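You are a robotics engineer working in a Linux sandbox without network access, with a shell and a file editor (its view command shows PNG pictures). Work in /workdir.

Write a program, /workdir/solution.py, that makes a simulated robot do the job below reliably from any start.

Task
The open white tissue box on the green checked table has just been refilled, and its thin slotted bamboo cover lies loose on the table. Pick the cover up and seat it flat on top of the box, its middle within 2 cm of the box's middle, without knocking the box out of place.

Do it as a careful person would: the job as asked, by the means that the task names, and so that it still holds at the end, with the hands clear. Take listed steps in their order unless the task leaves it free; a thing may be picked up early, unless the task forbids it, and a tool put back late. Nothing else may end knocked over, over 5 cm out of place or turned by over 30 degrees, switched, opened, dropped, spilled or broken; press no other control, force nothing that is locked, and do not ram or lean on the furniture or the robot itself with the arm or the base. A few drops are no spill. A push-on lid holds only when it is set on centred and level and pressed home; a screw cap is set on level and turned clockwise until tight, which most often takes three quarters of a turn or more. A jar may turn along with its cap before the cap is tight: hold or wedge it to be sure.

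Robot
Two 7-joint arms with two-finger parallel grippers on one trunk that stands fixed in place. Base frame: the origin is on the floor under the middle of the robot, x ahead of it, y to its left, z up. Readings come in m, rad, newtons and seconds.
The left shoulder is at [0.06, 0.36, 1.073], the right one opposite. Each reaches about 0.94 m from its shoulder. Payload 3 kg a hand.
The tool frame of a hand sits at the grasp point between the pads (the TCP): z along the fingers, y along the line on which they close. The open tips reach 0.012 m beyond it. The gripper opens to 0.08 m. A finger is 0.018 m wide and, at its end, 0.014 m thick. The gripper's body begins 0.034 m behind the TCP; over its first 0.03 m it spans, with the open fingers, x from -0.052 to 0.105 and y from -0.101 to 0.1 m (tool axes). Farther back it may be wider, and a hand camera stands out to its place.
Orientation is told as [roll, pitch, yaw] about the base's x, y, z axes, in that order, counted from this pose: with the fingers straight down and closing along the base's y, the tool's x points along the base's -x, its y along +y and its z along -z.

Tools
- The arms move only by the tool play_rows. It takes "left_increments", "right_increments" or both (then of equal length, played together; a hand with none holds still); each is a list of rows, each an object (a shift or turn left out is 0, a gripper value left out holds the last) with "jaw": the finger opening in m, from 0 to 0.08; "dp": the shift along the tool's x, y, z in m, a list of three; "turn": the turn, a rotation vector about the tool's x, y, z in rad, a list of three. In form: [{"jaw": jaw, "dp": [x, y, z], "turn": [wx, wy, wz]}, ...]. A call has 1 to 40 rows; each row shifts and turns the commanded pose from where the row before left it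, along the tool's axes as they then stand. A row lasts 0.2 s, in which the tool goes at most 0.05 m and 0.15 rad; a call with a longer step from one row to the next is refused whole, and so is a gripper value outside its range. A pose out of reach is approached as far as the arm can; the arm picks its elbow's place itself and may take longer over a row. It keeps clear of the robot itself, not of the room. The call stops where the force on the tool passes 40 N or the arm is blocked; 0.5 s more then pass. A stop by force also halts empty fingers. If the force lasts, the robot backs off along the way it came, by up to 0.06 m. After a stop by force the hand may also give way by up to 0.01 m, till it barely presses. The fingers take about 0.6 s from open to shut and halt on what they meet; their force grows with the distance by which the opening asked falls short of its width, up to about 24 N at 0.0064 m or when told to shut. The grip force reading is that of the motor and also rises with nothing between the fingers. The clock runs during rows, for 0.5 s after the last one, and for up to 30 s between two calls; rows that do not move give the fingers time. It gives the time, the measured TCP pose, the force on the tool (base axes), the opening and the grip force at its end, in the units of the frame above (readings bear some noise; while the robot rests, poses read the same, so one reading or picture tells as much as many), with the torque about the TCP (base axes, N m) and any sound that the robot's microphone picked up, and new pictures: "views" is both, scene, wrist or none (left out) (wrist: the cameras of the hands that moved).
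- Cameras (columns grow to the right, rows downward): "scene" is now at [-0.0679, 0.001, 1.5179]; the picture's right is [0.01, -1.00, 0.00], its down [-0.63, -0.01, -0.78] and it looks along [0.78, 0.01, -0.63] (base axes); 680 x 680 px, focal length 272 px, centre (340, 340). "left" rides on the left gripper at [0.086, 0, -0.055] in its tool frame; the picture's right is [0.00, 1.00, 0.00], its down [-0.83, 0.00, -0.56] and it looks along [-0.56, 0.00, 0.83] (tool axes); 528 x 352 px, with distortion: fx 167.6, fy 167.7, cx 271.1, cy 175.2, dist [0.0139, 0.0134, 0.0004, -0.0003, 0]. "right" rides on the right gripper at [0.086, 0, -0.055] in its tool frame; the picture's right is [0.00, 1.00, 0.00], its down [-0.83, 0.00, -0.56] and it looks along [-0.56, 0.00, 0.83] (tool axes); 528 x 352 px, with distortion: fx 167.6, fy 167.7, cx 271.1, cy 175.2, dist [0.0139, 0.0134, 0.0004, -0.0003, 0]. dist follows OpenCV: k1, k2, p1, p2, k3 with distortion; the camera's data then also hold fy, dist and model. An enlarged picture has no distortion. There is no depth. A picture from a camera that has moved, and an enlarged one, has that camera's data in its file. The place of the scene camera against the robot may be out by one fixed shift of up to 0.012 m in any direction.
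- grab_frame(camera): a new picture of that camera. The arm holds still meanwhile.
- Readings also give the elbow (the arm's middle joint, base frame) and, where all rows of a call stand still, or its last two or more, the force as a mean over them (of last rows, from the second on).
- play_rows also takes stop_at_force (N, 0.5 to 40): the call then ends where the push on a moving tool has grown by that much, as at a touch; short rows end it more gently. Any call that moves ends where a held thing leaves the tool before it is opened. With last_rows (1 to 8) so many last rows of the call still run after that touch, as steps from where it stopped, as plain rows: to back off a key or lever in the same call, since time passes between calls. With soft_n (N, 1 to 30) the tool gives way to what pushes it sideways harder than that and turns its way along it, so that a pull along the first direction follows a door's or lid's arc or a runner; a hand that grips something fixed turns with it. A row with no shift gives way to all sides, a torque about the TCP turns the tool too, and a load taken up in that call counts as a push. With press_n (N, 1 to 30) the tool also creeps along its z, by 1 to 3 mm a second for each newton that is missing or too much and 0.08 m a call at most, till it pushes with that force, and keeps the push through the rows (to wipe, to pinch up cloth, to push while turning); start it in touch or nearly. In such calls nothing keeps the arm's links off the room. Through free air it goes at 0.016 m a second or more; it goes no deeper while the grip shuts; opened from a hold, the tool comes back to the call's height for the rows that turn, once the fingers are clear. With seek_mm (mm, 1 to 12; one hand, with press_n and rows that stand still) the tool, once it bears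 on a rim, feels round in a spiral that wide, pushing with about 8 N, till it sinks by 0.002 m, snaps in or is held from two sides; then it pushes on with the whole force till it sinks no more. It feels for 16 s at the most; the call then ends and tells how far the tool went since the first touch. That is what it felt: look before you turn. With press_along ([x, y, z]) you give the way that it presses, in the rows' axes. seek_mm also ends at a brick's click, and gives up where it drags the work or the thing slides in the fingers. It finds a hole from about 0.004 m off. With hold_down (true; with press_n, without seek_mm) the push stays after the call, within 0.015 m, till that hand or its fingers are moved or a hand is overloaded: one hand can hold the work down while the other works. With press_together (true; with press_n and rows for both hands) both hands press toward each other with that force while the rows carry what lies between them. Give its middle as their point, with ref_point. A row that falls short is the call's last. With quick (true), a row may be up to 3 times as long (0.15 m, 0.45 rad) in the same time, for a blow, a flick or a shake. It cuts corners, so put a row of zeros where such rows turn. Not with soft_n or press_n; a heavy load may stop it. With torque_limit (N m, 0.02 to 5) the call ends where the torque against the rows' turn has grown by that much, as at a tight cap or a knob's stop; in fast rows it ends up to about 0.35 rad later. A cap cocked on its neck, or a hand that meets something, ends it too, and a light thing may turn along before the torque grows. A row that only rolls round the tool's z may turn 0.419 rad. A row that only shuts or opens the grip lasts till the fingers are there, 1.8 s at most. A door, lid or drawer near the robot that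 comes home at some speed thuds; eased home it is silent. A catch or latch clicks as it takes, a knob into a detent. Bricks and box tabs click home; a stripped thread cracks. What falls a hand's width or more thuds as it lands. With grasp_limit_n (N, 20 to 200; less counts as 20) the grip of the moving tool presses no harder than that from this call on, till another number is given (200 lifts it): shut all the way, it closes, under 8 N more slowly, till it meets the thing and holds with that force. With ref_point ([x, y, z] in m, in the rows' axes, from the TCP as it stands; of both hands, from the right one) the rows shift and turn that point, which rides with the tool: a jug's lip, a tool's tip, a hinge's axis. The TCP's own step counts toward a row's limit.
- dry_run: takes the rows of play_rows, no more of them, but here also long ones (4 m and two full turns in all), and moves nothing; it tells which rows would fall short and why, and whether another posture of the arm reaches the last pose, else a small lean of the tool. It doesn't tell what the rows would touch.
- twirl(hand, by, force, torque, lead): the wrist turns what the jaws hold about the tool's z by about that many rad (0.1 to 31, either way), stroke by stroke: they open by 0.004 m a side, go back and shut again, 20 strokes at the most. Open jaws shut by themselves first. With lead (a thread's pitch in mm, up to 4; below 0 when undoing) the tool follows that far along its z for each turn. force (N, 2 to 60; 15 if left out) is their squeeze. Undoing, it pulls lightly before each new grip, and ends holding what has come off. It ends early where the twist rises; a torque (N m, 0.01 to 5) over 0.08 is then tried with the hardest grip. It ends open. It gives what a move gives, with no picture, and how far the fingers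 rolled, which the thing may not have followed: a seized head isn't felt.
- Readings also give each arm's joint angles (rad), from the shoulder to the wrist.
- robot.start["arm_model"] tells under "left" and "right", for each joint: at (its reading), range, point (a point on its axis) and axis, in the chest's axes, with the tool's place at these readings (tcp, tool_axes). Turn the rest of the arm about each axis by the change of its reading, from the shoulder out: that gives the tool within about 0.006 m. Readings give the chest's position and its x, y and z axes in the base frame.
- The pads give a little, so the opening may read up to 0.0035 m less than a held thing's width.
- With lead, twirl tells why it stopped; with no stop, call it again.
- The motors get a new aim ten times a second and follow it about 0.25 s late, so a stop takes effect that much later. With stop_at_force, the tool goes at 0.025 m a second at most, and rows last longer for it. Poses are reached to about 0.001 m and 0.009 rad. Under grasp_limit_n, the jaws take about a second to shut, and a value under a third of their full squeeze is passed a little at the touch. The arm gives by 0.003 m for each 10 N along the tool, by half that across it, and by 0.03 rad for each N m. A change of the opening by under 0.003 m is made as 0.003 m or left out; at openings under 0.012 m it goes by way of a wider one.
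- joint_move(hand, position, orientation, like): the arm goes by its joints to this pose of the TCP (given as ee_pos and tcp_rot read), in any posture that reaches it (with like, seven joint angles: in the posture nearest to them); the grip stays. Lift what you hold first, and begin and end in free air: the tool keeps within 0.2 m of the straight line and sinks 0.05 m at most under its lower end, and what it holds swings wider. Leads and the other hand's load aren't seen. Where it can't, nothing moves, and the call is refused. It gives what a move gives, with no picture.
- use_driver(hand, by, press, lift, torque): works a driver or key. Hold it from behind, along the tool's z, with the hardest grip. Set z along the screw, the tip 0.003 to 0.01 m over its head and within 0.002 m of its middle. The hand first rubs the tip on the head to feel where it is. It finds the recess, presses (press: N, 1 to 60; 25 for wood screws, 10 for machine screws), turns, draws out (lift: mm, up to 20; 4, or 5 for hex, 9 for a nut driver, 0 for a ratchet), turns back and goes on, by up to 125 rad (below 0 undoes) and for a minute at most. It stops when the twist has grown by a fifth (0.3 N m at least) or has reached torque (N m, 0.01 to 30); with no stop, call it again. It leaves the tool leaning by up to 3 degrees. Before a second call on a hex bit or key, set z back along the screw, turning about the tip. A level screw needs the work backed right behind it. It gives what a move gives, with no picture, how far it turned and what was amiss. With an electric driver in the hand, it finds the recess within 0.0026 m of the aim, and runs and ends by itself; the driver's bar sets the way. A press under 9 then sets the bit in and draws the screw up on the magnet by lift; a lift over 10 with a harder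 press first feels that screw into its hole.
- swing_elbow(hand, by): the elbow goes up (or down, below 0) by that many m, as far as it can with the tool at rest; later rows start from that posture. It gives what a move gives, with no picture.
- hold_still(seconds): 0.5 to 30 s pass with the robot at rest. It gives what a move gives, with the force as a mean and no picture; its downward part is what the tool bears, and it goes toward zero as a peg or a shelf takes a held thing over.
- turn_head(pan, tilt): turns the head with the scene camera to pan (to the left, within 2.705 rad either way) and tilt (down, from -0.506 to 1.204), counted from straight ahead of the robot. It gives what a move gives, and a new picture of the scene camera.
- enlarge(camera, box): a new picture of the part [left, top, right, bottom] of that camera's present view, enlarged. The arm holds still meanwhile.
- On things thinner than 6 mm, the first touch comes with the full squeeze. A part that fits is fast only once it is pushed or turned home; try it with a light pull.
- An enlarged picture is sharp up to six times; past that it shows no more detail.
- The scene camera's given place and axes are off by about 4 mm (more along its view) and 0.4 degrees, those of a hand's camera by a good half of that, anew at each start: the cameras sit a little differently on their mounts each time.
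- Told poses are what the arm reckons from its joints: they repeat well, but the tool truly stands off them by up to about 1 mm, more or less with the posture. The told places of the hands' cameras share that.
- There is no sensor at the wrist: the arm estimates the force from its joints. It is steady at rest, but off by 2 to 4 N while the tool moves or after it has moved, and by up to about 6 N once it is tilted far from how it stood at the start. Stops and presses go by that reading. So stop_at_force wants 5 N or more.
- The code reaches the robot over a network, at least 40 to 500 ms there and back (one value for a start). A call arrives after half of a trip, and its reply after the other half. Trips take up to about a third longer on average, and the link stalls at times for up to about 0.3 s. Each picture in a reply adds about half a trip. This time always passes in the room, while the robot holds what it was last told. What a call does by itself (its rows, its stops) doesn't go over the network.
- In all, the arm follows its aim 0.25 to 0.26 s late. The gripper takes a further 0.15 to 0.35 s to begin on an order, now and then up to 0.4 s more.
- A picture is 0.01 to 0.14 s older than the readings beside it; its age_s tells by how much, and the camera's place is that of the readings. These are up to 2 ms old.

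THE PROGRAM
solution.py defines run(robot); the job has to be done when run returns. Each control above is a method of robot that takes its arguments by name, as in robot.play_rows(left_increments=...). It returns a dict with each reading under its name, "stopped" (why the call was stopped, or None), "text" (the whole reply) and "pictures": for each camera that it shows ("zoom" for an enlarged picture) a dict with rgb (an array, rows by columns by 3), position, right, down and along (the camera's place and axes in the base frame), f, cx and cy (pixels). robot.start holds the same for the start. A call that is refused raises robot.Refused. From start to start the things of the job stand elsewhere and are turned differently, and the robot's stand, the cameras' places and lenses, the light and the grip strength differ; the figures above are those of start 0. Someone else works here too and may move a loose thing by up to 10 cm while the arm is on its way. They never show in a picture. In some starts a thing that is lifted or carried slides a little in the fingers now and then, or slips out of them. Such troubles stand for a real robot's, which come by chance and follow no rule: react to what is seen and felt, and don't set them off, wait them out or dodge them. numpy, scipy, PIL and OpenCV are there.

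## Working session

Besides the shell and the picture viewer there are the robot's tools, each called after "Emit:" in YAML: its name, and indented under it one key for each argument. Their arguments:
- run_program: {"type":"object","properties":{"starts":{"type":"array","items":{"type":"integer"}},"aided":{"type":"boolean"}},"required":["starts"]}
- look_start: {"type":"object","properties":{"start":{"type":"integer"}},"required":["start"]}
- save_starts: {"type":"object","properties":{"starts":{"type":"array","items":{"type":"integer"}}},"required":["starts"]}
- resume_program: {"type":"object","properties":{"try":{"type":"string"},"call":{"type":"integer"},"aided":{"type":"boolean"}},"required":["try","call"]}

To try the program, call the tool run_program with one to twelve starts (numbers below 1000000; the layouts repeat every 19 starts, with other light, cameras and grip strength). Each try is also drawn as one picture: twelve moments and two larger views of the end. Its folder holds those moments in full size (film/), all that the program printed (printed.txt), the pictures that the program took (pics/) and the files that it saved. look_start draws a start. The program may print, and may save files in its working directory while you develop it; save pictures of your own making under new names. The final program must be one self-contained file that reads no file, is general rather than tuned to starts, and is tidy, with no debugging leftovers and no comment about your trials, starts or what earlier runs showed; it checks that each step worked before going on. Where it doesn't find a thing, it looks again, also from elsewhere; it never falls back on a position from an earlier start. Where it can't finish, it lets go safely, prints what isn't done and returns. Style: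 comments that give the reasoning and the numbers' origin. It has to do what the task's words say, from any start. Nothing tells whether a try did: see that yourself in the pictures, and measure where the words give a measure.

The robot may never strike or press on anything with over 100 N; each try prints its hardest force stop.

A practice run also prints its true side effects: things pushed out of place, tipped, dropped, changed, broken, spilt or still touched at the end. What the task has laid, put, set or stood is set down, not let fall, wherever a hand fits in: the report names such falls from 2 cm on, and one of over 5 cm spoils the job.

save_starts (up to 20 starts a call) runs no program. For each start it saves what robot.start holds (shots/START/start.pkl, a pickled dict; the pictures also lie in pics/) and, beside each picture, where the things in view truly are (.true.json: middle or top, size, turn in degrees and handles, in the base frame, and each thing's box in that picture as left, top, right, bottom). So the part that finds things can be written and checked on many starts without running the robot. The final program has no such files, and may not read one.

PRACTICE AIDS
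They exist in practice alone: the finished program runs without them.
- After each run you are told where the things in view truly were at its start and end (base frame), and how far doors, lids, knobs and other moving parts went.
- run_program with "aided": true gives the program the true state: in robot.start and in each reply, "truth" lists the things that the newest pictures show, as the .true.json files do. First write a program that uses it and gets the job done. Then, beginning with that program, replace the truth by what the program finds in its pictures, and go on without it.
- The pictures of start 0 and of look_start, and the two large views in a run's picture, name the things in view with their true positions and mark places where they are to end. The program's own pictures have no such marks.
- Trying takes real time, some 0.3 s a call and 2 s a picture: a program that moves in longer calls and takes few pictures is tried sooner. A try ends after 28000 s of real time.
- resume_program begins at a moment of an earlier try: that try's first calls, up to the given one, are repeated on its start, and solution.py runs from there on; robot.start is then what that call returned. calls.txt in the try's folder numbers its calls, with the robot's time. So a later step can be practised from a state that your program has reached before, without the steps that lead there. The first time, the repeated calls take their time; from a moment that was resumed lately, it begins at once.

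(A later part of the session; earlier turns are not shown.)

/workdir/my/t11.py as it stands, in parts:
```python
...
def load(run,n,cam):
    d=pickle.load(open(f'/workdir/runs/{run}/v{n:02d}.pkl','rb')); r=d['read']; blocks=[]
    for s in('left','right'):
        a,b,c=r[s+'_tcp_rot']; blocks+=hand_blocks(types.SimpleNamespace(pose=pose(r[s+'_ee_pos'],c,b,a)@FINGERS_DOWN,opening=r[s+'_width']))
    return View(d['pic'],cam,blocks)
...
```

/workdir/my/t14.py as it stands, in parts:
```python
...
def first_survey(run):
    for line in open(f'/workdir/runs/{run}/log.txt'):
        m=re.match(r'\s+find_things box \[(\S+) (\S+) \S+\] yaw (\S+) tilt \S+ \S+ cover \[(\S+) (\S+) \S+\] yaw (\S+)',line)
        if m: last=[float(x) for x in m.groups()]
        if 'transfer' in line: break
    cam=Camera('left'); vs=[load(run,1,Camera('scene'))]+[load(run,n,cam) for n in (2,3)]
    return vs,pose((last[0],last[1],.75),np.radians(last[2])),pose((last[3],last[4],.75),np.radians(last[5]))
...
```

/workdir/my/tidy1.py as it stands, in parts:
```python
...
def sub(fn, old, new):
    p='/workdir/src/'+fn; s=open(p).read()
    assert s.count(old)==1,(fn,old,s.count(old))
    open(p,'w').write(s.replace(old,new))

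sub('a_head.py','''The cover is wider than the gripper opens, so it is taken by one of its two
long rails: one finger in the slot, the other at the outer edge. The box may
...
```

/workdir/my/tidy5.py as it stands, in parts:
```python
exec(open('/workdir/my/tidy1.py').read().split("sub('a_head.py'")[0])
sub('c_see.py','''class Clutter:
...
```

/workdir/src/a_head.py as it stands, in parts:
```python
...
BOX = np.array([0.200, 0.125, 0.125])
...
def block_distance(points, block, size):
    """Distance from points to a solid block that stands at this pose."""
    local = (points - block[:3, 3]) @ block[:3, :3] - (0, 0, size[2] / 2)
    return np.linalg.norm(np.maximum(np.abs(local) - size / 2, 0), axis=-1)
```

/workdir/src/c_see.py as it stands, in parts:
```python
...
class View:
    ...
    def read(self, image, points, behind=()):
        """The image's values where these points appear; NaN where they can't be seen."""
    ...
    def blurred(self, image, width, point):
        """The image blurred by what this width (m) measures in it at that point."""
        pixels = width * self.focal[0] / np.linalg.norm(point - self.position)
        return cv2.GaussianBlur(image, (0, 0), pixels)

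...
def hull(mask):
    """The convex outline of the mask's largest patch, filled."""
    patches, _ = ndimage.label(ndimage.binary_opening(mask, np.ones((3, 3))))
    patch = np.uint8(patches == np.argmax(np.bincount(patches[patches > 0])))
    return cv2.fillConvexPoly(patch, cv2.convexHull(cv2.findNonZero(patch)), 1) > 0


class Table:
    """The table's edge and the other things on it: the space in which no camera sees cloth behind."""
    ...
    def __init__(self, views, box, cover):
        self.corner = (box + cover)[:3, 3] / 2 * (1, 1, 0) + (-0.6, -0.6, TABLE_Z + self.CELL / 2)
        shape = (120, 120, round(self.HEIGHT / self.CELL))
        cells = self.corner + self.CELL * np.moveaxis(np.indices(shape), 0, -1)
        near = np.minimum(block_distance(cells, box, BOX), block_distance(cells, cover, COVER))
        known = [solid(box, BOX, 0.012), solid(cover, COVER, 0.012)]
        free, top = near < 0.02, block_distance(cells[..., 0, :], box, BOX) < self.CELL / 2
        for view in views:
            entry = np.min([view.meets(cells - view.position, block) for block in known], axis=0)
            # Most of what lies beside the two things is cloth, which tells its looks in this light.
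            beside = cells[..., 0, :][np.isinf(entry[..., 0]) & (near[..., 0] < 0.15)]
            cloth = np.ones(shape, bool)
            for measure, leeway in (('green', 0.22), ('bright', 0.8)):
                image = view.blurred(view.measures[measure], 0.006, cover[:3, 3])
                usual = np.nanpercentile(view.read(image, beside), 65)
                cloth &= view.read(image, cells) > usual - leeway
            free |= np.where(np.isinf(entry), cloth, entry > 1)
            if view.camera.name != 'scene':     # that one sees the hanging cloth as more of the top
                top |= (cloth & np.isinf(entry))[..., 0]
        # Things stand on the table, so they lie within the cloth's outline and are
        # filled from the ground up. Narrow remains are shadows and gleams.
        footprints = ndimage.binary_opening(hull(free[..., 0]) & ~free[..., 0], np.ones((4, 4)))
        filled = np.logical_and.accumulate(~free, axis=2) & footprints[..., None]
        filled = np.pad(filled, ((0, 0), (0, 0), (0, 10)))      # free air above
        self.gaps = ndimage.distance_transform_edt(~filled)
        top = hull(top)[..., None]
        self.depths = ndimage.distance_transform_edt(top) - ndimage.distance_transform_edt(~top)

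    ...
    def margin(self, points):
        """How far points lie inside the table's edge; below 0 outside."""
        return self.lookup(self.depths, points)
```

```bash
cd /workdir; cat src/e_job.py
```

```text
# ------------------------------------------------------------------ the job

ATTEMPTS = 20                       # one or two steps do the job; the rest is for setbacks
TRAVEL_Z = TABLE_Z + 0.26           # an empty hand passes over everything on the table
SEATED = (0.008, np.radians(4))     # well inside the 2 cm asked, yet more than the cameras err
SURE = 0.7                          # of an outline: by chance two sides of four may lie on edges


def lifted(tool, cover, height):
    """The tool's pose moved away from the cover's face."""
    return shifted(tool, height * cover[:3, 2])


class Job:
    """What is known of the things, and the steps that bring the cover onto the box."""

    def __init__(self, robot):
        self.robot = robot
        self.arms = [Arm(robot, 'left'), Arm(robot, 'right')]
        self.cameras = {name: Camera(name) for name in ('scene', 'left', 'right')}
        self.cover = self.box = self.box_in_scene = self.table = None
        self.grip = None        # the tool's pose in the cover's frame, while the cover is held
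        self.tried = []         # the hand's poses at all picks so far
        self.touches = 0        # gentle set-downs and pushes since the cover last fell

    # Moving about

    def rise(self):
        """Lift the hand out from among the things."""
        arm = self.arm
        if arm.pose[2, 3] < TRAVEL_Z - 0.02:
            arm.move(arm.within_reach(raised(arm.pose, 0.03)),
                     arm.within_reach(raised(arm.pose, TRAVEL_Z - arm.pose[2, 3])))

    def use(self, arm):
        if arm is not self.arm:
            self.rise()
            self.arm.park()
            self.arm = arm

    def come_down_to(self, goal):
        """Travel high, then straight down to the goal."""
        self.rise()
        self.arm.move(self.arm.within_reach(raised(goal, max(0.02, TRAVEL_Z - goal[2, 3]))), goal)

    # Looking

    def look(self, camera=None, hidden_by=()):
        """A new picture, from the working hand unless another camera is named."""
        camera = camera or self.arm.side
        picture = self.robot.grab_frame(camera=camera)['pictures'][camera]
        hands = [block for arm in self.arms for block in hand_blocks(arm)]
        return View(picture, self.cameras[camera], hands + list(hidden_by))

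    def survey(self):
        """Find the box, the cover and what else stands near them.

        The scene camera tells where to look, the hand's camera measures. While
        the fits are poor, it looks again from other sides.
        """
        self.rise()
        for arm in self.arms:
            arm.park()
        scene = self.look('scene')
        rough = find_things([scene], self.box_in_scene)
        middle = workspace([TABLE_Z]).mean(0)       # where to look for what it doesn't show
        views = []
        for aside in (0.0, 0.7, -0.7):
            for (thing, support), height, turn in zip(rough, (0.30, 0.36), (aside, aside - 0.5)):
                target = raised(thing, 0.03)[:3, 3] if support > 0.3 else middle
                self.arm.follow([self.arm.view_pose(target, height, turn)], 0.04)
                views.append(self.look())
            guess = rough[0][0] if rough[0][1] > SURE else None
            fits = find_things(views, guess if self.box is None else self.box)
            (box, box_support), (cover, cover_support) = fits
            if min(box_support, cover_support) > SURE:
                break
            rough = [best(*pair) for pair in zip(rough, fits)]
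        else:
            self.box = self.box_in_scene = None
            raise Setback(f'the {"box" if box_support < SURE else "cover"} was not found')
        behind = [solid(cover, COVER, 0.004)]
        self.box, _ = refine(BOX_SHAPE, box, views, LEVEL, behind, learn=True)
        self.box_in_scene, _ = find(BOX_SHAPE, around(box, 0.03, [0]), [scene], LEVEL, behind)
        self.cover = cover
        self.table = Table([scene] + views, self.box, self.cover)

    def seated(self):
        """Set down by the hand, flat and in the middle. If corrections don't help, less will do."""
        leeway = 1 if self.touches < 4 else 2
        near = np.all(np.array(misfit(self.cover, self.box)) < leeway * np.array(SEATED))
        return self.touches > 0 and on_rim(self.cover) and near

    def check_cover(self, sure=SURE):
        """Measure the cover afresh from close by; someone may have moved it."""
        view = self.look()
        level = slope(self.cover) < 0.001
        behind = [] if on_rim(self.cover) else [solid(self.box, BOX)]
        cover, support = track(COVER_SHAPE, self.cover, [view], LEVEL if level else LOOSE, behind)
        if support < sure or distance(cover, self.cover) > 0.015:
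            raise Setback('the cover is no longer where it was')
        self.cover = refine(COVER_SHAPE, cover, [view], LEVEL, behind, learn=True)[0] if level else cover

    def check_grip(self):
        """Make sure that the cover is still held, and measure how it has slid in the fingers."""
        if not self.holds():
            raise Setback('the cover slipped out of the fingers')
        # Between the pads it can slide and swing, but hardly move towards either of them.
        freedom = Freedom((1, 0.3, 0.7, 0.2, 0.7, 0.15), self.grip)
        cover, support = track(COVER_SHAPE, self.held(), [self.look()], freedom)
        if support > SURE:
            self.grip = np.linalg.inv(cover) @ self.arm.pose

    def check_box(self):
        """Follow the box if someone has moved it. The scene camera sees its walls under the hand."""
        view = self.look('scene', [solid(self.held(), COVER, 0.012)])
        seen, support = refine(BOX_SHAPE, self.box_in_scene, [view], LEVEL)
        if support < SURE:
            seen, support = find(BOX_SHAPE, around(self.box_in_scene, 0.11, range(-30, 31, 15)), [view])
        if support < SURE or np.all(np.less(misfit(seen, self.box_in_scene), (0.004, 0.05))):
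            return False
        turn = pose(yaw=heading(seen) - heading(self.box_in_scene))
        self.box = shifted(self.box @ turn, (seen - self.box_in_scene)[:3, 3])
        self.box_in_scene = seen
        return True

    # Handling the cover

    def holds(self):
        """The pads give, so a held rail reads up to 3.5 mm under its width."""
        return self.grip is not None and abs(self.arm.opening - RAIL) < 0.005

    def held(self):
        return self.arm.pose @ np.linalg.inv(self.grip)

    def pick(self, grip):
        arm = self.arm
        self.tried.append(self.cover @ grip)
        arm.set_jaws(RAIL_OPENING)
        self.come_down_to(arm.within_reach(lifted(self.cover @ grip, self.cover, 0.10)))
        self.check_cover()
        # On the table the fingers feel for it. Elsewhere they stay just above the
        # cover's underside, so as not to grip what it lies on.
        on_table = self.cover[2, 3] < TABLE_Z + 0.001
        # A finger that lands on the cover stops 8 mm early; then the hand tries a little to either side.
        for aside in (0, 0.004, -0.004):
            arm.move(lifted(self.cover @ grip, self.cover, 0.03), step=0.02)
            self.check_cover()
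            goal = self.cover @ grip @ pose((0, aside, 0))
            arm.move(lifted(goal, self.cover, 0.016), step=0.02)
            arm.feel(lifted(goal, self.cover, -0.003 if on_table else 0.0015), 6)
            if (arm.pose - goal)[:3, 3] @ self.cover[:3, 2] < 0.004:
                break
        else:
            raise Setback('the finger did not get into the slot')
        self.check_cover(sure=0.5)      # the view is flat now, and the finger in the slot vouches too
        if on_table:
            arm.move(raised(arm.pose, 0.001))       # so that the fingertips don't scrape
        arm.set_jaws(0)
        self.grip = np.linalg.inv(self.cover) @ arm.pose
        if not self.holds():
            raise Setback('the fingers did not close on the cover')
        arm.move(lifted(arm.pose, self.cover, 0.02), step=0.01)

    def with_cover_at(self, height):
        """The hand's pose straight above, with the held cover at least this high."""
        return self.arm.within_reach(raised(self.arm.pose, max(0, height - self.held()[2, 3])))

    def carry_to(self, seat):
        """Bring the held cover over its seat. The lower it goes, the less harm a slip does."""
        arm = self.arm
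        way = Planner(arm, self.box, self.table).way(self.held(), seat, self.grip)
        clear = self.table.clearance(placed(way, COVER_RIM)).min() > 0.015
        arm.move(self.with_cover_at(LOW_CARRY_Z if clear else HIGH_CARRY_Z), step=0.025)
        self.check_grip()
        arm.move(arm.within_reach(raised(seat @ self.grip, HOVER), LEAST_SPARE), step=0.025)
        self.check_grip()

    def put_back(self):
        """Set the held cover down where it came from."""
        arm = self.arm
        place = self.cover @ self.grip
        if misfit(self.held(), self.cover)[0] > 0.01:
            over = arm.within_reach(raised(place, HIGH_CARRY_Z - self.cover[2, 3]))
            arm.move(self.with_cover_at(HIGH_CARRY_Z), over, step=0.025)
        self.set_down(self.cover)

    def set_down(self, place):
        """Lower the hovering cover until it bears on this place, and let go."""
        arm = self.arm
        arm.move(raised(place @ self.grip, 0.016), step=0.02)
        for force in (5, 8):        # the force reading is rough, so an early stop is tried again
            arm.feel(raised(place @ self.grip, -0.01), force)
            if not self.holds():
                raise Setback('the cover slipped out of the fingers')
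            if self.held()[2, 3] - place[2, 3] < 0.007:
                return self.release()
        raise Setback('something is in the way of the cover')

    def release(self):
        self.touches += 1
        self.grip = None
        self.arm.set_jaws(RAIL_OPENING - 0.002)
        self.arm.move(self.arm.within_reach(raised(self.arm.pose, HOVER)), step=0.01)

    def place(self, seat):
        for _ in range(3):
            self.carry_to(seat)
            moved = self.check_box()
            seat = Planner(self.arm, self.box, self.table).seat(self.grip)
            if seat is None:
                raise Setback('the box is out of reach with this grip')
            if not moved:
                return self.set_down(seat)
        raise Setback('the box does not stay in one place')

    def slide(self, start, end):
        """Push the cover along the rim with both fingertips, which also squares it."""
        arm = self.arm
        arm.set_jaws(0.06)
        self.come_down_to(raised(start, 0.03))
        arm.move(start, step=0.01)
        arm.feel(end, 8)
        self.touches += 1
        arm.move(shifted(arm.pose, 0.015 * unit((start - end)[:3, 3])), step=0.01)

    def drag(self, start, end):
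        """The fingertips hold on the bamboo better than it holds on the cloth."""
        arm = self.arm
        arm.set_jaws(0)
        self.come_down_to(raised(start, 0.04))
        if not steep(self.cover):       # seen from above, a steep cover shows too little to measure
            self.check_cover()
        arm.move(raised(start, 0.02), step=0.02)
        arm.feel(raised(start, -0.006), 6)
        arm.wipe(shifted(arm.pose, (end - start)[:3, 3]), 7)

    def recover(self):
        """After a setback, get the cover out of the hand safely."""
        arm = self.arm
        if self.grip is None:
            return
        arm.note(self.robot.hold_still(seconds=0.5))        # emptied fingers take that long to shut
        if self.holds():
            try:
                self.put_back()
            except (Setback, self.robot.Refused):
                if self.holds():
                    arm.feel(raised(arm.pose, TABLE_Z - self.held()[2, 3] - 0.005), 8)
                    self.release()
        if self.grip is not None:
            # It fell. Even if it lies right, it is to be lifted and set down properly.
            self.grip, self.touches = None, 0

    def advance(self):
        """One step nearer to the goal: a push along the rim, a lift, or else a drag."""
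        planners = [Planner(arm, self.box, self.table) for arm in self.arms]
        if self.touches and on_rim(self.cover) and misfit(self.cover, self.box)[1] < np.radians(10):
            for planner in planners:
                stroke = planner.stroke(self.cover)
                if stroke:
                    self.use(planner.arm)
                    return self.slide(*stroke)
        plans = [(*planner.transfer(self.cover, self.tried), planner.arm) for planner in planners]
        cost, cover, grip, seat, arm = min(plans, key=cost_of)
        if np.isfinite(cost):
            self.cover = cover
            self.use(arm)
            self.pick(grip)
            return self.place(seat)
        plans = [(*planner.drag(self.cover), planner.arm) for planner in planners]
        cost, start, end, arm = min(plans, key=cost_of)
        # A drag on a cover that lies on or in the box would take the box along.
        over_box = block_distance(self.cover[:3, 3] * (1, 1, 0) + (0, 0, TABLE_Z), self.box, BOX) < 1e-6
        if over_box or not np.isfinite(cost):
            raise Setback('the cover lies where no hand can take it')
        self.use(arm)
        self.drag(start, end)

    def run(self):
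        for attempt in range(ATTEMPTS + 1):
            try:
                self.recover()
                self.survey()
                if self.seated():
                    off = misfit(self.cover, self.box)[0]
                    print(f'Done: the cover lies flat on the box, {off * 1000:.0f} mm off its middle.')
                    return
                if attempt < ATTEMPTS:
                    self.advance()
            except (Setback, self.robot.Refused) as trouble:
                print(f'Setback: {trouble}.')
        print('Not done: the cover is not seated on the box.')


def run(robot):
    Job(robot).run()
```

View /workdir/start0/pics/000_scene.png

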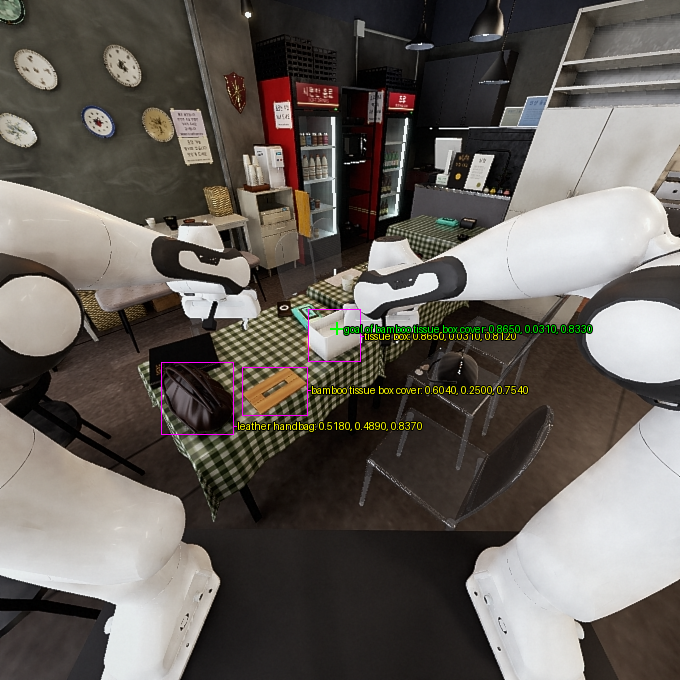

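```bash
cd /workdir; cat my/t18.py; cat my/t14.py; cat my/t17.py; cat src/z_spy.py; ls runs shots; diff my/src_before_tidy/c_see.py src/c_see.py | tail -120
```

```text
exec(open('/workdir/my/t14.py').read().split("if __name__")[0])
import glob
np.set_printoptions(precision=1,suppress=True,linewidth=220,sign=' ')
def T(m): return pose([float(x) for x in m.groups()[:3]],np.radians(float(m[4])))
for f in sorted(glob.glob('/workdir/runs/02[0-36]_*/log.txt')+glob.glob('/workdir/runs/031_*/log.txt'))[int(sys.argv[1])::2]:
    run=f.split('/')[-2]; vs,box,cover=first_survey(run); tb=Table(vs,box,cover)
    pts=cover[:3,3]+np.outer(np.linspace(0,1,5),(box-cover)[:3,3]); n=np.array([1,1,0])/2**.5
    pts=pts-np.outer(pts@n-0.74/2**.5-0.03,n)
    sup=[]; scene=False
    for line in open(f):
        if 'BELIEF' in line: break
        if 'survey scene' in line: scene=True
        m=re.match(r'\s+find_things box \[(\S+) (\S+) (\S+)\] yaw (\S+)',line)
        if m and scene: bs=T(m); scene=False
        m=re.match(r'\s+track \[(\S+) (\S+) (\S+)\] yaw (\S+)',line)
        if m: held=T(m)
        m=re.match(r'\s+v(\d+) call.* check_box',line)
        if m:
            v=load(run,int(m[1]),Camera('scene')); v.blind|=v.outline_of([solid(held,COVER,0.012)])
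            sup.append(round(float(refine(BOX_SHAPE,bs,[v],LEVEL)[1]),2))
    print(run,'margin read 3 cm inside the edge',tb.margin(pts)*100,'at cover %.0f'%(tb.margin(cover[None,:3,3])[0]*100),'true %.0f'%(100*(cover[:3,3]@n-0.74/2**.5)),'box support',sup,flush=True)
exec(open('/workdir/my/t11.py').read().split('for run,box')[0])
import re
from PIL import Image
def first_survey(run):
    for line in open(f'/workdir/runs/{run}/log.txt'):
        m=re.match(r'\s+find_things box \[(\S+) (\S+) \S+\] yaw (\S+) tilt \S+ \S+ cover \[(\S+) (\S+) \S+\] yaw (\S+)',line)
        if m: last=[float(x) for x in m.groups()]
        if 'transfer' in line: break
    cam=Camera('left'); vs=[load(run,1,Camera('scene'))]+[load(run,n,cam) for n in (2,3)]
    return vs,pose((last[0],last[1],.75),np.radians(last[2])),pose((last[3],last[4],.75),np.radians(last[5]))
if __name__=='__main__':
    rows=[]
    for run in ('031_start21','031_start26','031_start35'):
        vs,box,cover=first_survey(run); cl=Clutter(vs,box,cover); row=[]
        n=400; cells=cl.corner*(1,1,0)+(0,0,.75)+0.003*np.moveaxis(np.indices((n,n,1)),0,-1)[:,:,0]
        tab=cl.over_table(cells); edge=tab^ndimage.binary_erosion(tab)
        for v,k in zip(vs,(1,2,3)):
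            p=pickle.load(open(f'/workdir/runs/{run}/v{k:02d}.pkl','rb'))['pic']; rgb=p['rgb'].astype('float32')
            if p.get('dist') is not None: rgb=cv2.undistort(rgb,np.array([[v.focal[0],0,v.centre[0]],[0,v.focal[1],v.centre[1]],[0,0,1]]),np.array(p['dist'],float))
            im=np.nan_to_num(np.dstack([v.read(rgb[...,c],cells) for c in range(3)])); im[edge]=(255,0,0)
            im[np.abs(cells[...,0]+cells[...,1]-0.74)<0.002]=(0,100,255); row.append(im[::-1,::-1])
        rows.append(np.hstack(row))
    Image.fromarray(np.vstack(rows).astype('uint8')).save('/workdir/my/table.png')
exec(open('/workdir/my/t16.py').read().split("for x,y,yaw")[0].replace('cases(2,1)','cases(21,1)'))
arm=pls[1].arm; arm.note(pickle.load(open('runs/031_start21/v50.pkl','rb'))['read']); print(arm.joints,arm.limits[6])
g=np.linalg.inv(pose((0.761,0.121,0.921),np.radians(-165)))@arm.pose
for yaw in(-49,131):
    seat=pose((0.924,-0.079,.875),np.radians(yaw)); goal=raised(seat@g,HOVER); print(yaw,'spare',arm.spare_reach(goal),'swivel',np.degrees(arm.swivel(arm.pose,goal)))
    goal=arm.within_reach(goal,LEAST_SPARE)
    print(edge((arm.path(arm.pose,goal,0.025)@np.linalg.inv(g))[:,:3,3])*100); print(edge((straight(arm,arm.pose,goal,g)@np.linalg.inv(g))[:,:3,3])*100)


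import pickle,inspect,time
np.set_printoptions(precision=3,suppress=True,linewidth=200)
_log=open('log.txt','w'); _print=print
def log(*a): _print(*a,file=_log,flush=True)
def print(*a): log('>>>',*a); _print(*a)
def _d(T): return f"[{T[0,3]:.4f} {T[1,3]:.4f} {T[2,3]:.4f}] yaw {np.degrees(heading(T)):.1f} tilt {np.degrees(slope(T)):.1f}"
class Spy:
    def __init__(s,r): s._r=r; s.start=r.start; s.Refused=r.Refused; s.last=r.start; s.n=0; s.calls=0
    def __getattr__(s,n):
        f=getattr(s._r,n)
        def g(**k):
            r=f(**k); s.calls+=1
            if 'left_ee_pos' in r: s.last=r
            if r['stopped']: log('   stop:',r['stopped'][:150])
            if n=='grab_frame':
                s.n+=1; p=dict(r['pictures'][k['camera']]); p['camera']=k['camera']; who=inspect.stack()[2].function
                pickle.dump(dict(pic=p,truth=r.get('truth',[]),who=who,kind=k['camera'],read={k:v for k,v in s.last.items() if k not in('pictures','text','truth')}),open(f'v{s.n:02d}.pkl','wb'))
                log(f"  v{s.n:02d} call {s.calls} t={s.last['time_s']}",who,k['camera'],[(o['name'][-5:],o['centre'],o['yaw'],o['tilt']) for o in r.get('truth',[]) if 'tissue' in o['name']])
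            return r
        return g
def _wrap(name,fmt,owner=None):
    f=getattr(owner,name) if owner else globals()[name]
    def g(*a,**k):
        r=f(*a,**k); log('    ',name,fmt(r,*a)); return r
    if owner: setattr(owner,name,g)
    else: globals()[name]=g
_wrap('find_things',lambda r,*a:f"box {_d(r[0][0])} {r[0][1]:.2f} cover {_d(r[1][0])} {r[1][1]:.2f}")
_wrap('track',lambda r,*a:f"{_d(r[0])} {r[1]:.2f}")
_wrap('check_box',lambda r,s:f"{r} {_d(s.box)}",Job)
_wrap('feel',lambda r,s,goal,f:f"{f} N, ended {((s.pose-goal)[:3,3]*1000).round(1)} from goal",Arm)
_wrap('set_jaws',lambda r,s,o:f"{o:.4f} -> {s.opening}",Arm)
def _plan(r,s,*a):
    if r[1] is None: return s.arm.side+' none'
    g=r[2]; return f"{s.arm.side} cost {r[0]:.1f} tip {(g[:3,3]+TIP*g[:3,2])[:2]} lean {np.degrees(np.arcsin(-g[2,0])):.0f} off {((r[3]-s.box)[:3,3]@s.box[:3,:3])[:2]}"
_wrap('transfer',_plan,Planner)
_wrap('stroke',lambda r,s,c:s.arm.side+(' none' if r is None else ' '+_d(r[1])),Planner)
_wrap('drag',lambda r,s,c:s.arm.side+(' none' if r[1] is None else f' cost {r[0]:.1f} '+_d(r[1])+' -> '+_d(r[2])),Planner)
_wrap('with_cover_at',lambda r,s,h:f'{h:.3f}',Job)
def run(robot): Job(Spy(robot)).run()
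runs:
002_start0
003_start0
004_start1
004_start2
004_start4
005_start11
005_start12
005_start14
005_start16
005_start18
005_start19
005_start21
005_start3
005_start7
005_start8
006_start12
006_start18
006_start3
007_start11
007_start2
007_start21
007_start4
008_start11
009_start11
010_start11
011_start11
012_start11
013_start0
013_start1
013_start11
013_start12
013_start14
013_start16
013_start18
013_start19
013_start3
013_start4
013_start7
013_start8
014_start0
014_start11
014_start16
014_start2
014_start21
014_start3
015_start11
016_start14
017_start0
018_start3
019_start3
020_start38
020_start39
020_start40
020_start41
020_start42
020_start43
020_start44
020_start45
020_start46
020_start47
020_start48
020_start49
021_start50
021_start51
021_start52
021_start53
021_start54
021_start55
021_start56
021_start59
021_start61
021_start64
021_start68
021_start78
022_start0
022_start1
022_start12
022_start14
022_start3
022_start8
023_start11
023_start16
023_start17
023_start2
023_start4
023_start5
023_start7
023_start9
024_start4
025_start11
026_start10
026_start13
026_start15
026_start18
026_start20
026_start23
026_start26
026_start30
026_start31
026_start6
027_start30
028_start30
029_start4
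030_start11
031_start19
031_start21
031_start24
031_start26
031_start31
031_start35

shots:
0
1
10
11
12
13
14
15
16
17
18
2
21
3
4
5
6
7
8
9
87c87,88
<         return cv2.GaussianBlur(image, (0, 0), width * self.focal[0] / np.linalg.norm(point - self.position))
---
>         pixels = width * self.focal[0] / np.linalg.norm(point - self.position)
>         return cv2.GaussianBlur(image, (0, 0), pixels)
135c136,137
<             spots = np.vstack([grid((-1, 1), (-0.5, 0.5), (-0.5, 0.5)), grid((-0.6, 0.6), (-1, 1), (-0.5, 0.5))])
---
>             spots = np.vstack([grid((-1, 1), (-0.5, 0.5), (-0.5, 0.5)),
>                                grid((-0.6, 0.6), (-1, 1), (-0.5, 0.5))])
184c186,187
<         change[..., :3, :3], change[..., :3, 3] = turns.reshape(steps.shape[:-1] + (3, 3)), steps[..., :3]
---
>         change[..., :3, :3] = turns.reshape(steps.shape[:-1] + (3, 3))
>         change[..., :3, 3] = steps[..., :3]
195a199,200
> STOOD_UP = pose((0, 0, COVER[1] / 2), roll=np.pi / 2)       # the cover on one of its long edges
> UPRIGHT = Freedom((1, 1, 0, 0, 0, 1), np.linalg.inv(STOOD_UP))
199c204
<     """How well each pose explains the pictures: the colour of its faces and the contrast across its outline.
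---
>     """How well each pose explains the pictures: by its faces' colour and its outline's contrast.
201,202c206,207
<     That is read this far (m) inside and outside of the outline, which forgives
<     as much error. What can't be seen speaks neither for a pose nor against it.
---
>     The contrast is read the slack (m) inside and outside of the outline, which
>     forgives as much error. What can't be seen speaks neither for nor against a pose.
217c222,223
<                 inside, outside = (view.read(image, (points + way * out)[shown], behind) for way in (-slack, slack))
---
>                 inside, outside = (view.read(image, (points + way * out)[shown], behind)
>                                    for way in (-slack, slack))
318c324
<     return LEVEL.move(thing, grid(shifts, shifts, (0,), (0,), (0,), np.radians(turns)) / (1, 1, 1, 1, 1, 10))
---
>     return LEVEL.move(thing, grid(shifts, shifts, (0,), (0,), (0,), np.radians(turns) / LEVEL.scale[5]))
324,325c330,331
<     colour = sum(np.nan_to_num(view.read(view.blurred(view.measures['orange'], 0.025, box[:3, 3]), places))
<                  for view in views)
---
>     colour = np.nansum([view.read(view.blurred(view.measures['orange'], 0.025, box[:3, 3]), places)
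>                         for view in views], axis=0)
342c348
<     """The cover's pose and its support: flat on the table, flat on the rim, or else aslant."""
---
>     """The cover's pose and its support: flat on the table or on the rim, else on edge or aslant."""
347a354
>     # A cover that slides off the rim may land on edge, with the box hiding most of it.
348a356
>                           find(COVER_SHAPE, around(box, 0.16) @ STOOD_UP, views, UPRIGHT, behind),
367,368c375,383
< class Clutter:
<     """Whatever else stands on the table: the space in which no camera sees the cloth behind it."""
---
> def hull(mask):
>     """The convex outline of the mask's largest patch, filled."""
>     patches, _ = ndimage.label(ndimage.binary_opening(mask, np.ones((3, 3))))
>     patch = np.uint8(patches == np.argmax(np.bincount(patches[patches > 0])))
>     return cv2.fillConvexPoly(patch, cv2.convexHull(cv2.findNonZero(patch)), 1) > 0
> 
> 
> class Table:
>     """The table's edge and the other things on it: the space in which no camera sees cloth behind."""
379c394
<         free = near < 0.02
---
>         free, top = near < 0.02, block_distance(cells[..., 0, :], box, BOX) < self.CELL / 2
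387c402,403
<                 cloth &= view.read(image, cells) > np.nanpercentile(view.read(image, beside), 65) - leeway
---
>                 usual = np.nanpercentile(view.read(image, beside), 65)
>                 cloth &= view.read(image, cells) > usual - leeway
388a405,406
>             if view.camera.name != 'scene':     # that one sees the hanging cloth as more of the top
>                 top |= (cloth & np.isinf(entry))[..., 0]
391,394c409
<         patches, _ = ndimage.label(ndimage.binary_opening(free[..., 0], np.ones((3, 3))))
<         table = patches == np.argmax(np.bincount(patches[patches > 0]))
<         table = cv2.fillConvexPoly(np.uint8(table), cv2.convexHull(cv2.findNonZero(np.uint8(table))), 1)
<         footprints = ndimage.binary_opening((table > 0) & ~free[..., 0], np.ones((4, 4)))
---
>         footprints = ndimage.binary_opening(hull(free[..., 0]) & ~free[..., 0], np.ones((4, 4)))
396,397c411,414
<         self.field = ndimage.distance_transform_edt(~np.pad(filled, ((0, 0), (0, 0), (0, 10)))) * self.CELL
<         self.table = table[..., None]
---
>         filled = np.pad(filled, ((0, 0), (0, 0), (0, 10)))      # free air above
>         self.gaps = ndimage.distance_transform_edt(~filled)
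>         top = hull(top)[..., None]
>         self.depths = ndimage.distance_transform_edt(top) - ndimage.distance_transform_edt(~top)
399c416
<     def lookup(self, values, points):
---
>     def lookup(self, lengths, points):
401,404c418
<         return ndimage.map_coordinates(values, index, order=1, mode='nearest')
< 
<     def distance(self, points):
<         return self.lookup(self.field, points)
---
>         return ndimage.map_coordinates(lengths, index, order=1, mode='nearest') * self.CELL
406,407c420,426
<     def over_table(self, points):
<         return self.lookup(self.table, points) > 0
---
>     def clearance(self, points):
>         """The distance of points from the other things."""
>         return self.lookup(self.gaps, points)
> 
>     def margin(self, points):
>         """How far points lie inside the table's edge; below 0 outside."""
>         return self.lookup(self.depths, points)
```

```bash
cd /workdir; cat my/t11.py | head -20; cat my/t16.py; cat > my/t19.py <<'EOF'
exec(open('/workdir/my/t14.py').read().split("if __name__")[0])
rows=[]
for run in sys.argv[1:]:
    vs,box,cover=first_survey(run); tb=Table(vs,box,cover); row=[]
    n=300; cells=tb.corner*(1,1,0)+(0,0,.75)+0.004*np.moveaxis(np.indices((n,n,1)),0,-1)[:,:,0]
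    tab=tb.margin(cells)>0; edge=tab^ndimage.binary_erosion(tab)
    for v,k in zip(vs,(1,2,3)):
        p=pickle.load(open(f'/workdir/runs/{run}/v{k:02d}.pkl','rb'))['pic']; rgb=p['rgb'].astype('float32')
        if p.get('dist') is not None: rgb=cv2.undistort(rgb,np.array([[v.focal[0],0,v.centre[0]],[0,v.focal[1],v.centre[1]],[0,0,1]]),np.array(p['dist'],float))
        im=np.nan_to_num(np.dstack([v.read(rgb[...,c],cells) for c in range(3)])); im[edge]=(255,0,0)
        im[np.abs(cells[...,0]+cells[...,1]-0.74)<0.003]=(0,100,255); row.append(im[::-1,::-1])
    rows.append(np.hstack(row))
if len(rows)%2: rows.append(rows[0]*0)
Image.fromarray(np.hstack([np.vstack(rows[0::2]),np.vstack(rows[1::2])]).astype('uint8')).save('/workdir/my/table.png')
EOF
python my/t19.py 020_start38 021_start64 023_start5 026_start13 022_start8 026_start15 020_start41 021_start53; grep -l "drag .*cost" runs/02[01]_*/log.txt
```

```text
import sys,pickle,time,types; sys.path.insert(0,'/workdir'); sys.dont_write_bytecode=True
from solution import *
def _d(T): return f"[{T[0,3]:.4f} {T[1,3]:.4f} {T[2,3]:.4f}] tilt {np.degrees(slope(T)):.1f}"
def load(run,n,cam):
    d=pickle.load(open(f'/workdir/runs/{run}/v{n:02d}.pkl','rb')); r=d['read']; blocks=[]
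    for s in('left','right'):
        a,b,c=r[s+'_tcp_rot']; blocks+=hand_blocks(types.SimpleNamespace(pose=pose(r[s+'_ee_pos'],c,b,a)@FINGERS_DOWN,opening=r[s+'_width']))
    return View(d['pic'],cam,blocks)
for run,box,sets in(('024_start4',pose((0.7235,0.1205,.75),np.radians(143.7)),[(2,3),(2,3,4,5),(2,3,4,5,6,7),(9,10),(16,17),(16,17,18,19),(23,24),(26,27),(26,27,28,29),(33,34),(42,43)]),('023_start4',pose((0.7235,0.1205,.75),np.radians(143.7)),[(28,29),(36,37)]),('025_start11',pose((0.839,-0.012,.75),np.radians(135)),[(2,3)]),('022_start14',pose((0.878,-0.0097,.75),np.radians(4.4)),[(21,22),(27,28)])):
    for ns in sets:
        cam=Camera('left'); vs=[load(run,n,cam) for n in ns]; t=time.process_time()
        c,s=find_cover(vs,box); print(run,ns,_d(c),round(s,2),round(time.process_time()-t,1))
exec(open('/workdir/my/t15.py').read().split("if __name__")[0])
np.set_printoptions(precision=1,suppress=True,linewidth=220)
pls,_=cases(2,1)
def straight(arm,top,goal,g):
    w=arm.path(top,goal,0.025); parts=np.linspace(0,1,len(w)); mid=np.linalg.inv(g)[:3,3]
    a,b=placed(np.array([top,goal]),mid[None])[:,0]
    w[:,:3,3]=a+np.outer(parts,b-a)-w[:,:3,:3]@mid
    return arm.within_reach(w,0.01)
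for x,y,yaw in((0.763,0.122,-165),(0.807,0.138,-161),(0.791,0.128,-168),(0.645,0.256,-45)):
    c=pose((x,y,.75),np.radians(yaw))
    for p in pls:
      tried=[]
      for k in range(3):
        cost,cv,g,seat=p.transfer(c,tried*3); arm=p.arm
        if cv is None: break
        tried.append(cv@g)
        top=arm.within_reach(raised(cv@g,0.17)); goal=arm.within_reach(raised(seat@g,HOVER),LEAST_SPARE)
        way=arm.path(top,goal,0.025)@np.linalg.inv(g); w2=straight(arm,top,goal,g)@np.linalg.inv(g)
        print(x,y,arm.side,f'cost {cost:.1f} swivel {np.degrees(arm.swivel(top,goal)):.0f} lean {np.degrees(np.arcsin(-g[2,0])):.0f}','tip',(g[:3,3]+TIP*g[:3,2])[:2]*100,'ends',edge(way[[0,-1],:3,3])*100,'now',(edge(way[:,:3,3]).min()*100).round(1),'straight',(edge(w2[:,:3,3]).min()*100).round(1))
runs/020_start40/log.txt
runs/021_start59/log.txt
```

View /workdir/my/table.png

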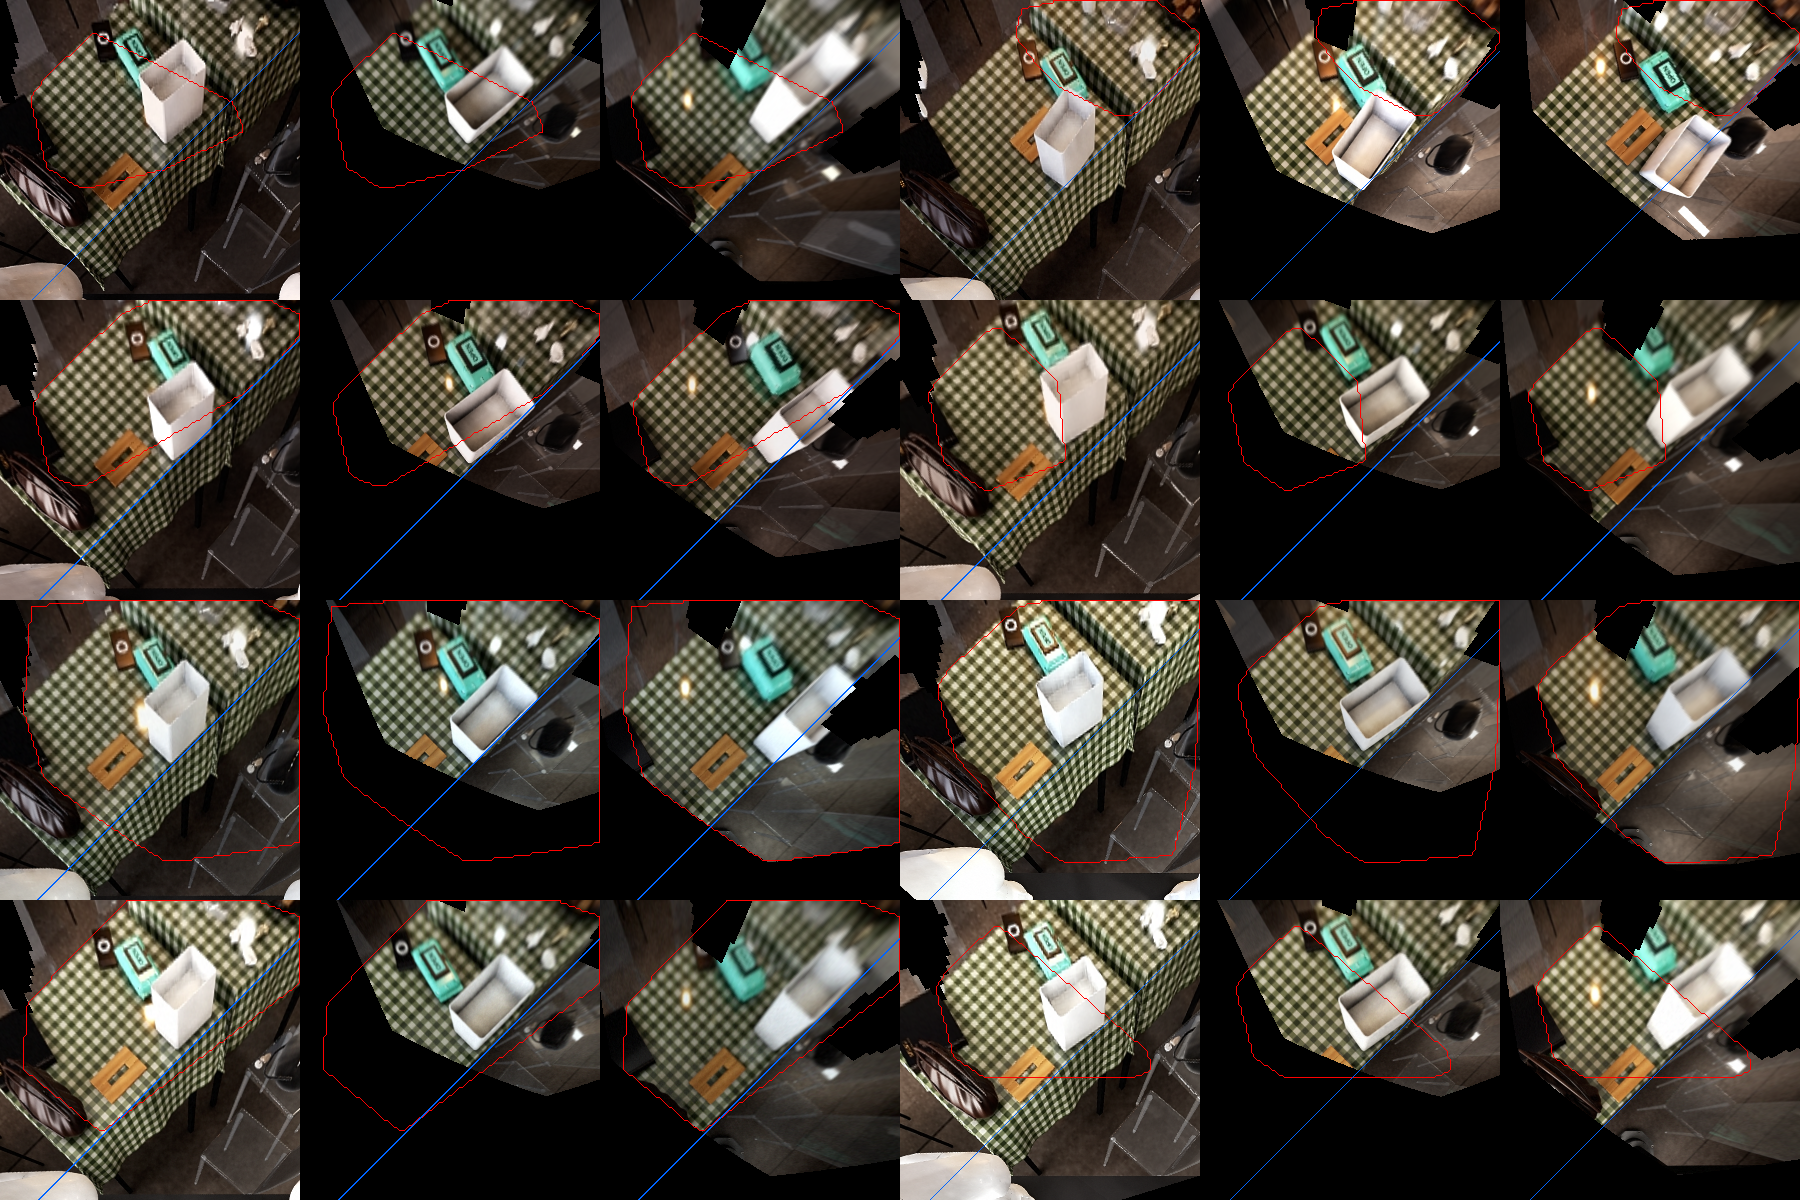

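```bash
cd /workdir; cat > my/tidy6.py <<'EOF'
exec(open('/workdir/my/tidy1.py').read().split("sub('a_head.py'")[0])
sub('c_see.py','''def hull(mask):
    """The convex outline of the mask's largest patch, filled."""
    patches, _ = ndimage.label(ndimage.binary_opening(mask, np.ones((3, 3))))
    patch = np.uint8(patches == np.argmax(np.bincount(patches[patches > 0])))
    return cv2.fillConvexPoly(patch, cv2.convexHull(cv2.findNonZero(patch)), 1) > 0
''','''def hull(mask, core):
    """The filled convex outline of the core and of the mask's broad patches that join it."""
    patch = np.uint8(ndimage.binary_propagation(core, mask=ndimage.binary_opening(mask, np.ones((3, 3)))))
    return cv2.fillConvexPoly(patch, cv2.convexHull(cv2.findNonZero(patch)), 1) > 0
''')
sub('c_see.py','''        free, top = near < 0.02, block_distance(cells[..., 0, :], box, BOX) < self.CELL / 2
''','''        ground, middle = cells[..., 0, :], cover[:3, 3]
        free, top = near < 0.02, np.zeros(shape[:2], bool)
''')
sub('c_see.py','''            beside = cells[..., 0, :][np.isinf(entry[..., 0]) & (near[..., 0] < 0.15)]
''','''            beside = ground[np.isinf(entry[..., 0]) & (near[..., 0] < 0.15)]
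''')
sub('c_see.py','''view.measures[measure], 0.006, cover[:3, 3])''','''view.measures[measure], 0.006, middle)''')
sub('c_see.py','''            if view.camera.name != 'scene':     # that one sees the hanging cloth as more of the top
                top |= (cloth & np.isinf(entry))[..., 0]
''','''            # The floor may have the cloth's colour, but not its checks of 2 cm. The scene
            # camera is no judge of the edge, since it sees the hanging cloth as more of the top.
            if view.camera.name != 'scene':
                checks = view.measures['bright'] - view.blurred(view.measures['bright'], 0.012, middle)
                checks = view.blurred(np.abs(checks), 0.008, middle)
                checked = view.read(checks, ground) > np.nanpercentile(view.read(checks, beside), 65) / 2
                top |= checked & (cloth & np.isinf(entry))[..., 0]
''')
sub('c_see.py','''        footprints = ndimage.binary_opening(hull(free[..., 0]) & ~free[..., 0], np.ones((4, 4)))
''','''        core = near[..., 0] < self.CELL / 2
        footprints = ndimage.binary_opening(hull(free[..., 0], core) & ~free[..., 0], np.ones((4, 4)))
''')
sub('c_see.py','''        top = hull(top)[..., None]
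''','''        top = hull(top | (near[..., 0] < 0.02), core)[..., None]
''')
EOF
python my/tidy6.py; ./build.sh; (python my/t18.py 0 > my/o0.txt 2>&1 & python my/t18.py 1 > my/o1.txt 2>&1; wait); sort my/o0.txt my/o1.txt | cut -c1-110
```

```text
020_start38 margin read 3 cm inside the edge [  5.6   7.2   8.8  10.2  11.9] at cover 10 true 8 box support [0
020_start39 margin read 3 cm inside the edge [ 2.3  3.   3.1  3.7  4.4] at cover 13 true 18 box support [0.82]
020_start40 margin read 3 cm inside the edge [ 2.9  3.6  4.3  5.   5. ] at cover 11 true 11 box support [0.9]
020_start41 margin read 3 cm inside the edge [ 3.6  4.6  5.7  6.7  7.1] at cover 13 true 13 box support [0.91]
020_start42 margin read 3 cm inside the edge [ 4.9  5.   5.   5.   5. ] at cover 23 true 23 box support [0.89]
020_start43 margin read 3 cm inside the edge [ 2.7  3.9  4.4  4.8  5.5] at cover 14 true 17 box support [0.96]
020_start44 margin read 3 cm inside the edge [ 2.4  2.5  3.1  3.1  3.1] at cover 14 true 15 box support [1.0]
020_start45 margin read 3 cm inside the edge [ 6.1  6.1  6.1  5.9  5.8] at cover 23 true 22 box support [0.93]
020_start46 margin read 3 cm inside the edge [ 3.3  4.   4.7  5.4  5.5] at cover 13 true 16 box support [0.96]
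020_start47 margin read 3 cm inside the edge [ 1.6  2.8  3.6  3.7  3.7] at cover 13 true 22 box support [1.0]
020_start48 margin read 3 cm inside the edge [ 6.   6.   5.7  5.4  5.3] at cover 22 true 28 box support [0.91]
020_start49 margin read 3 cm inside the edge [ 4.4  4.4  4.5  5.1  5.1] at cover 14 true 26 box support [0.95]
021_start50 margin read 3 cm inside the edge [ 4.6  4.6  5.3  5.3  5.3] at cover 9 true 7 box support [1.0]
021_start51 margin read 3 cm inside the edge [ 2.2  3.6  5.   6.4  7.9] at cover 11 true 12 box support [1.0]
021_start52 margin read 3 cm inside the edge [  3.6   6.6   9.5  12.4  13.8] at cover 14 true 23 box support [
021_start53 margin read 3 cm inside the edge [ 10.4  13.5  16.6  19.8  21.6] at cover 16 true 9 box support [1
021_start54 margin read 3 cm inside the edge [ 2.7  2.7  3.   3.4  3.4] at cover 15 true 16 box support [1.0]
021_start55 margin read 3 cm inside the edge [ 6.4  7.1  7.1  7.1  7.1] at cover 9 true 5 box support [0.89]
021_start56 margin read 3 cm inside the edge [ 3.8  4.8  5.9  6.6  6.6] at cover 12 true 12 box support [1.0]
021_start59 margin read 3 cm inside the edge [ 2.5  3.3  4.   4.8  5.2] at cover 10 true 11 box support [0.95]
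021_start61 margin read 3 cm inside the edge [ 5.  5.  5.  5.  5.] at cover 25 true 23 box support [0.89]
021_start64 margin read 3 cm inside the edge [ 5.4  5.3  5.3  5.3  5.2] at cover 17 true 23 box support [0.99]
021_start68 margin read 3 cm inside the edge [ 4.6  4.6  5.   5.3  5.3] at cover 17 true 26 box support [0.86]
021_start78 margin read 3 cm inside the edge [ 3.1  3.8  4.5  5.2  5.2] at cover 11 true 11 box support [0.92]
022_start0 margin read 3 cm inside the edge [ 3.3  3.3  4.   4.   4. ] at cover 8 true 8 box support [0.87]
022_start1 margin read 3 cm inside the edge [ 2.8  3.5  3.5  3.5  3.5] at cover 13 true 18 box support [0.86]
022_start12 margin read 3 cm inside the edge [ 4.9  4.8  4.8  4.8  4.9] at cover 9 true 7 box support [0.96]
022_start14 margin read 3 cm inside the edge [ 2.8  4.2  5.2  6.6  7.6] at cover 14 true 22 box support [0.98]
022_start3 margin read 3 cm inside the edge [ 2.9  3.4  3.4  4.1  4.1] at cover 12 true 13 box support [0.91]
022_start8 margin read 3 cm inside the edge [  8.6  11.6  14.4  17.3  20. ] at cover 15 true 16 box support [0
023_start11 margin read 3 cm inside the edge [ 5.2  5.2  5.2  5.2  5.2] at cover 17 true 25 box support []
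023_start16 margin read 3 cm inside the edge [ 3.3  3.6  4.   4.7  4.7] at cover 14 true 16 box support [1.0]
023_start17 margin read 3 cm inside the edge [ 6.3  6.3  6.3  6.3  6.3] at cover 9 true 5 box support [1.0]
023_start2 margin read 3 cm inside the edge [ 3.1  3.9  4.6  5.3  5.3] at cover 11 true 11 box support [0.94]
023_start4 margin read 3 cm inside the edge [ 5.1  5.1  5.2  5.2  5.3] at cover 25 true 23 box support []
023_start5 margin read 3 cm inside the edge [ 2.9  3.6  4.3  5.   5.6] at cover 14 true 16 box support [1.0]
023_start7 margin read 3 cm inside the edge [ 5.9  5.9  5.9  5.9  5.9] at cover 23 true 23 box support [0.97]
023_start9 margin read 3 cm inside the edge [ 2.4  3.   3.6  3.7  3.7] at cover 13 true 22 box support [1.0]
026_start10 margin read 3 cm inside the edge [ 5.7  5.7  5.4  5.   5. ] at cover 21 true 28 box support [0.89]
026_start13 margin read 3 cm inside the edge [-0.6 -0.4  0.8  0.9  1.1] at cover 9 true 12 box support [1.0]
026_start15 margin read 3 cm inside the edge [ 10.7  13.5  16.3  19.4  22.2] at cover 16 true 9 box support [1
026_start18 margin read 3 cm inside the edge [ 3.9  4.6  5.7  6.7  6.7] at cover 12 true 11 box support [1.0]
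026_start20 margin read 3 cm inside the edge [ 2.8  3.5  3.5  3.5  4.2] at cover 13 true 18 box support [0.94]
026_start23 margin read 3 cm inside the edge [ 5.4  5.4  5.4  5.4  5.4] at cover 25 true 23 box support [0.95]
026_start26 margin read 3 cm inside the edge [ 6.2  6.2  6.2  6.2  6.2] at cover 24 true 22 box support [0.94]
026_start30 margin read 3 cm inside the edge [ 5.   5.7  5.7  5.7  5.7] at cover 17 true 25 box support []
026_start31 margin read 3 cm inside the edge [ 4.4  4.4  4.4  4.4  4.4] at cover 9 true 8 box support [0.95]
026_start6 margin read 3 cm inside the edge [ 2.8  3.1  3.8  3.9  3.8] at cover 13 true 15 box support [1.0, 1
031_start19 margin read 3 cm inside the edge [ 3.6  3.6  4.3  4.3  4.3] at cover 8 true 8 box support []
031_start21 margin read 3 cm inside the edge [ 2.7  3.4  3.7  4.1  4.8] at cover 11 true 12 box support []
031_start24 margin read 3 cm inside the edge [ 2.7  4.   4.7  4.7  5.4] at cover 14 true 17 box support []
031_start26 margin read 3 cm inside the edge [ 6.2  6.2  6.2  6.2  6.2] at cover 25 true 22 box support []
031_start31 margin read 3 cm inside the edge [ 4.4  4.4  4.3  4.4  4.4] at cover 9 true 8 box support []
031_start35 margin read 3 cm inside the edge [ 2.4  2.4  2.4  2.4  2.4] at cover 14 true 16 box support []
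```

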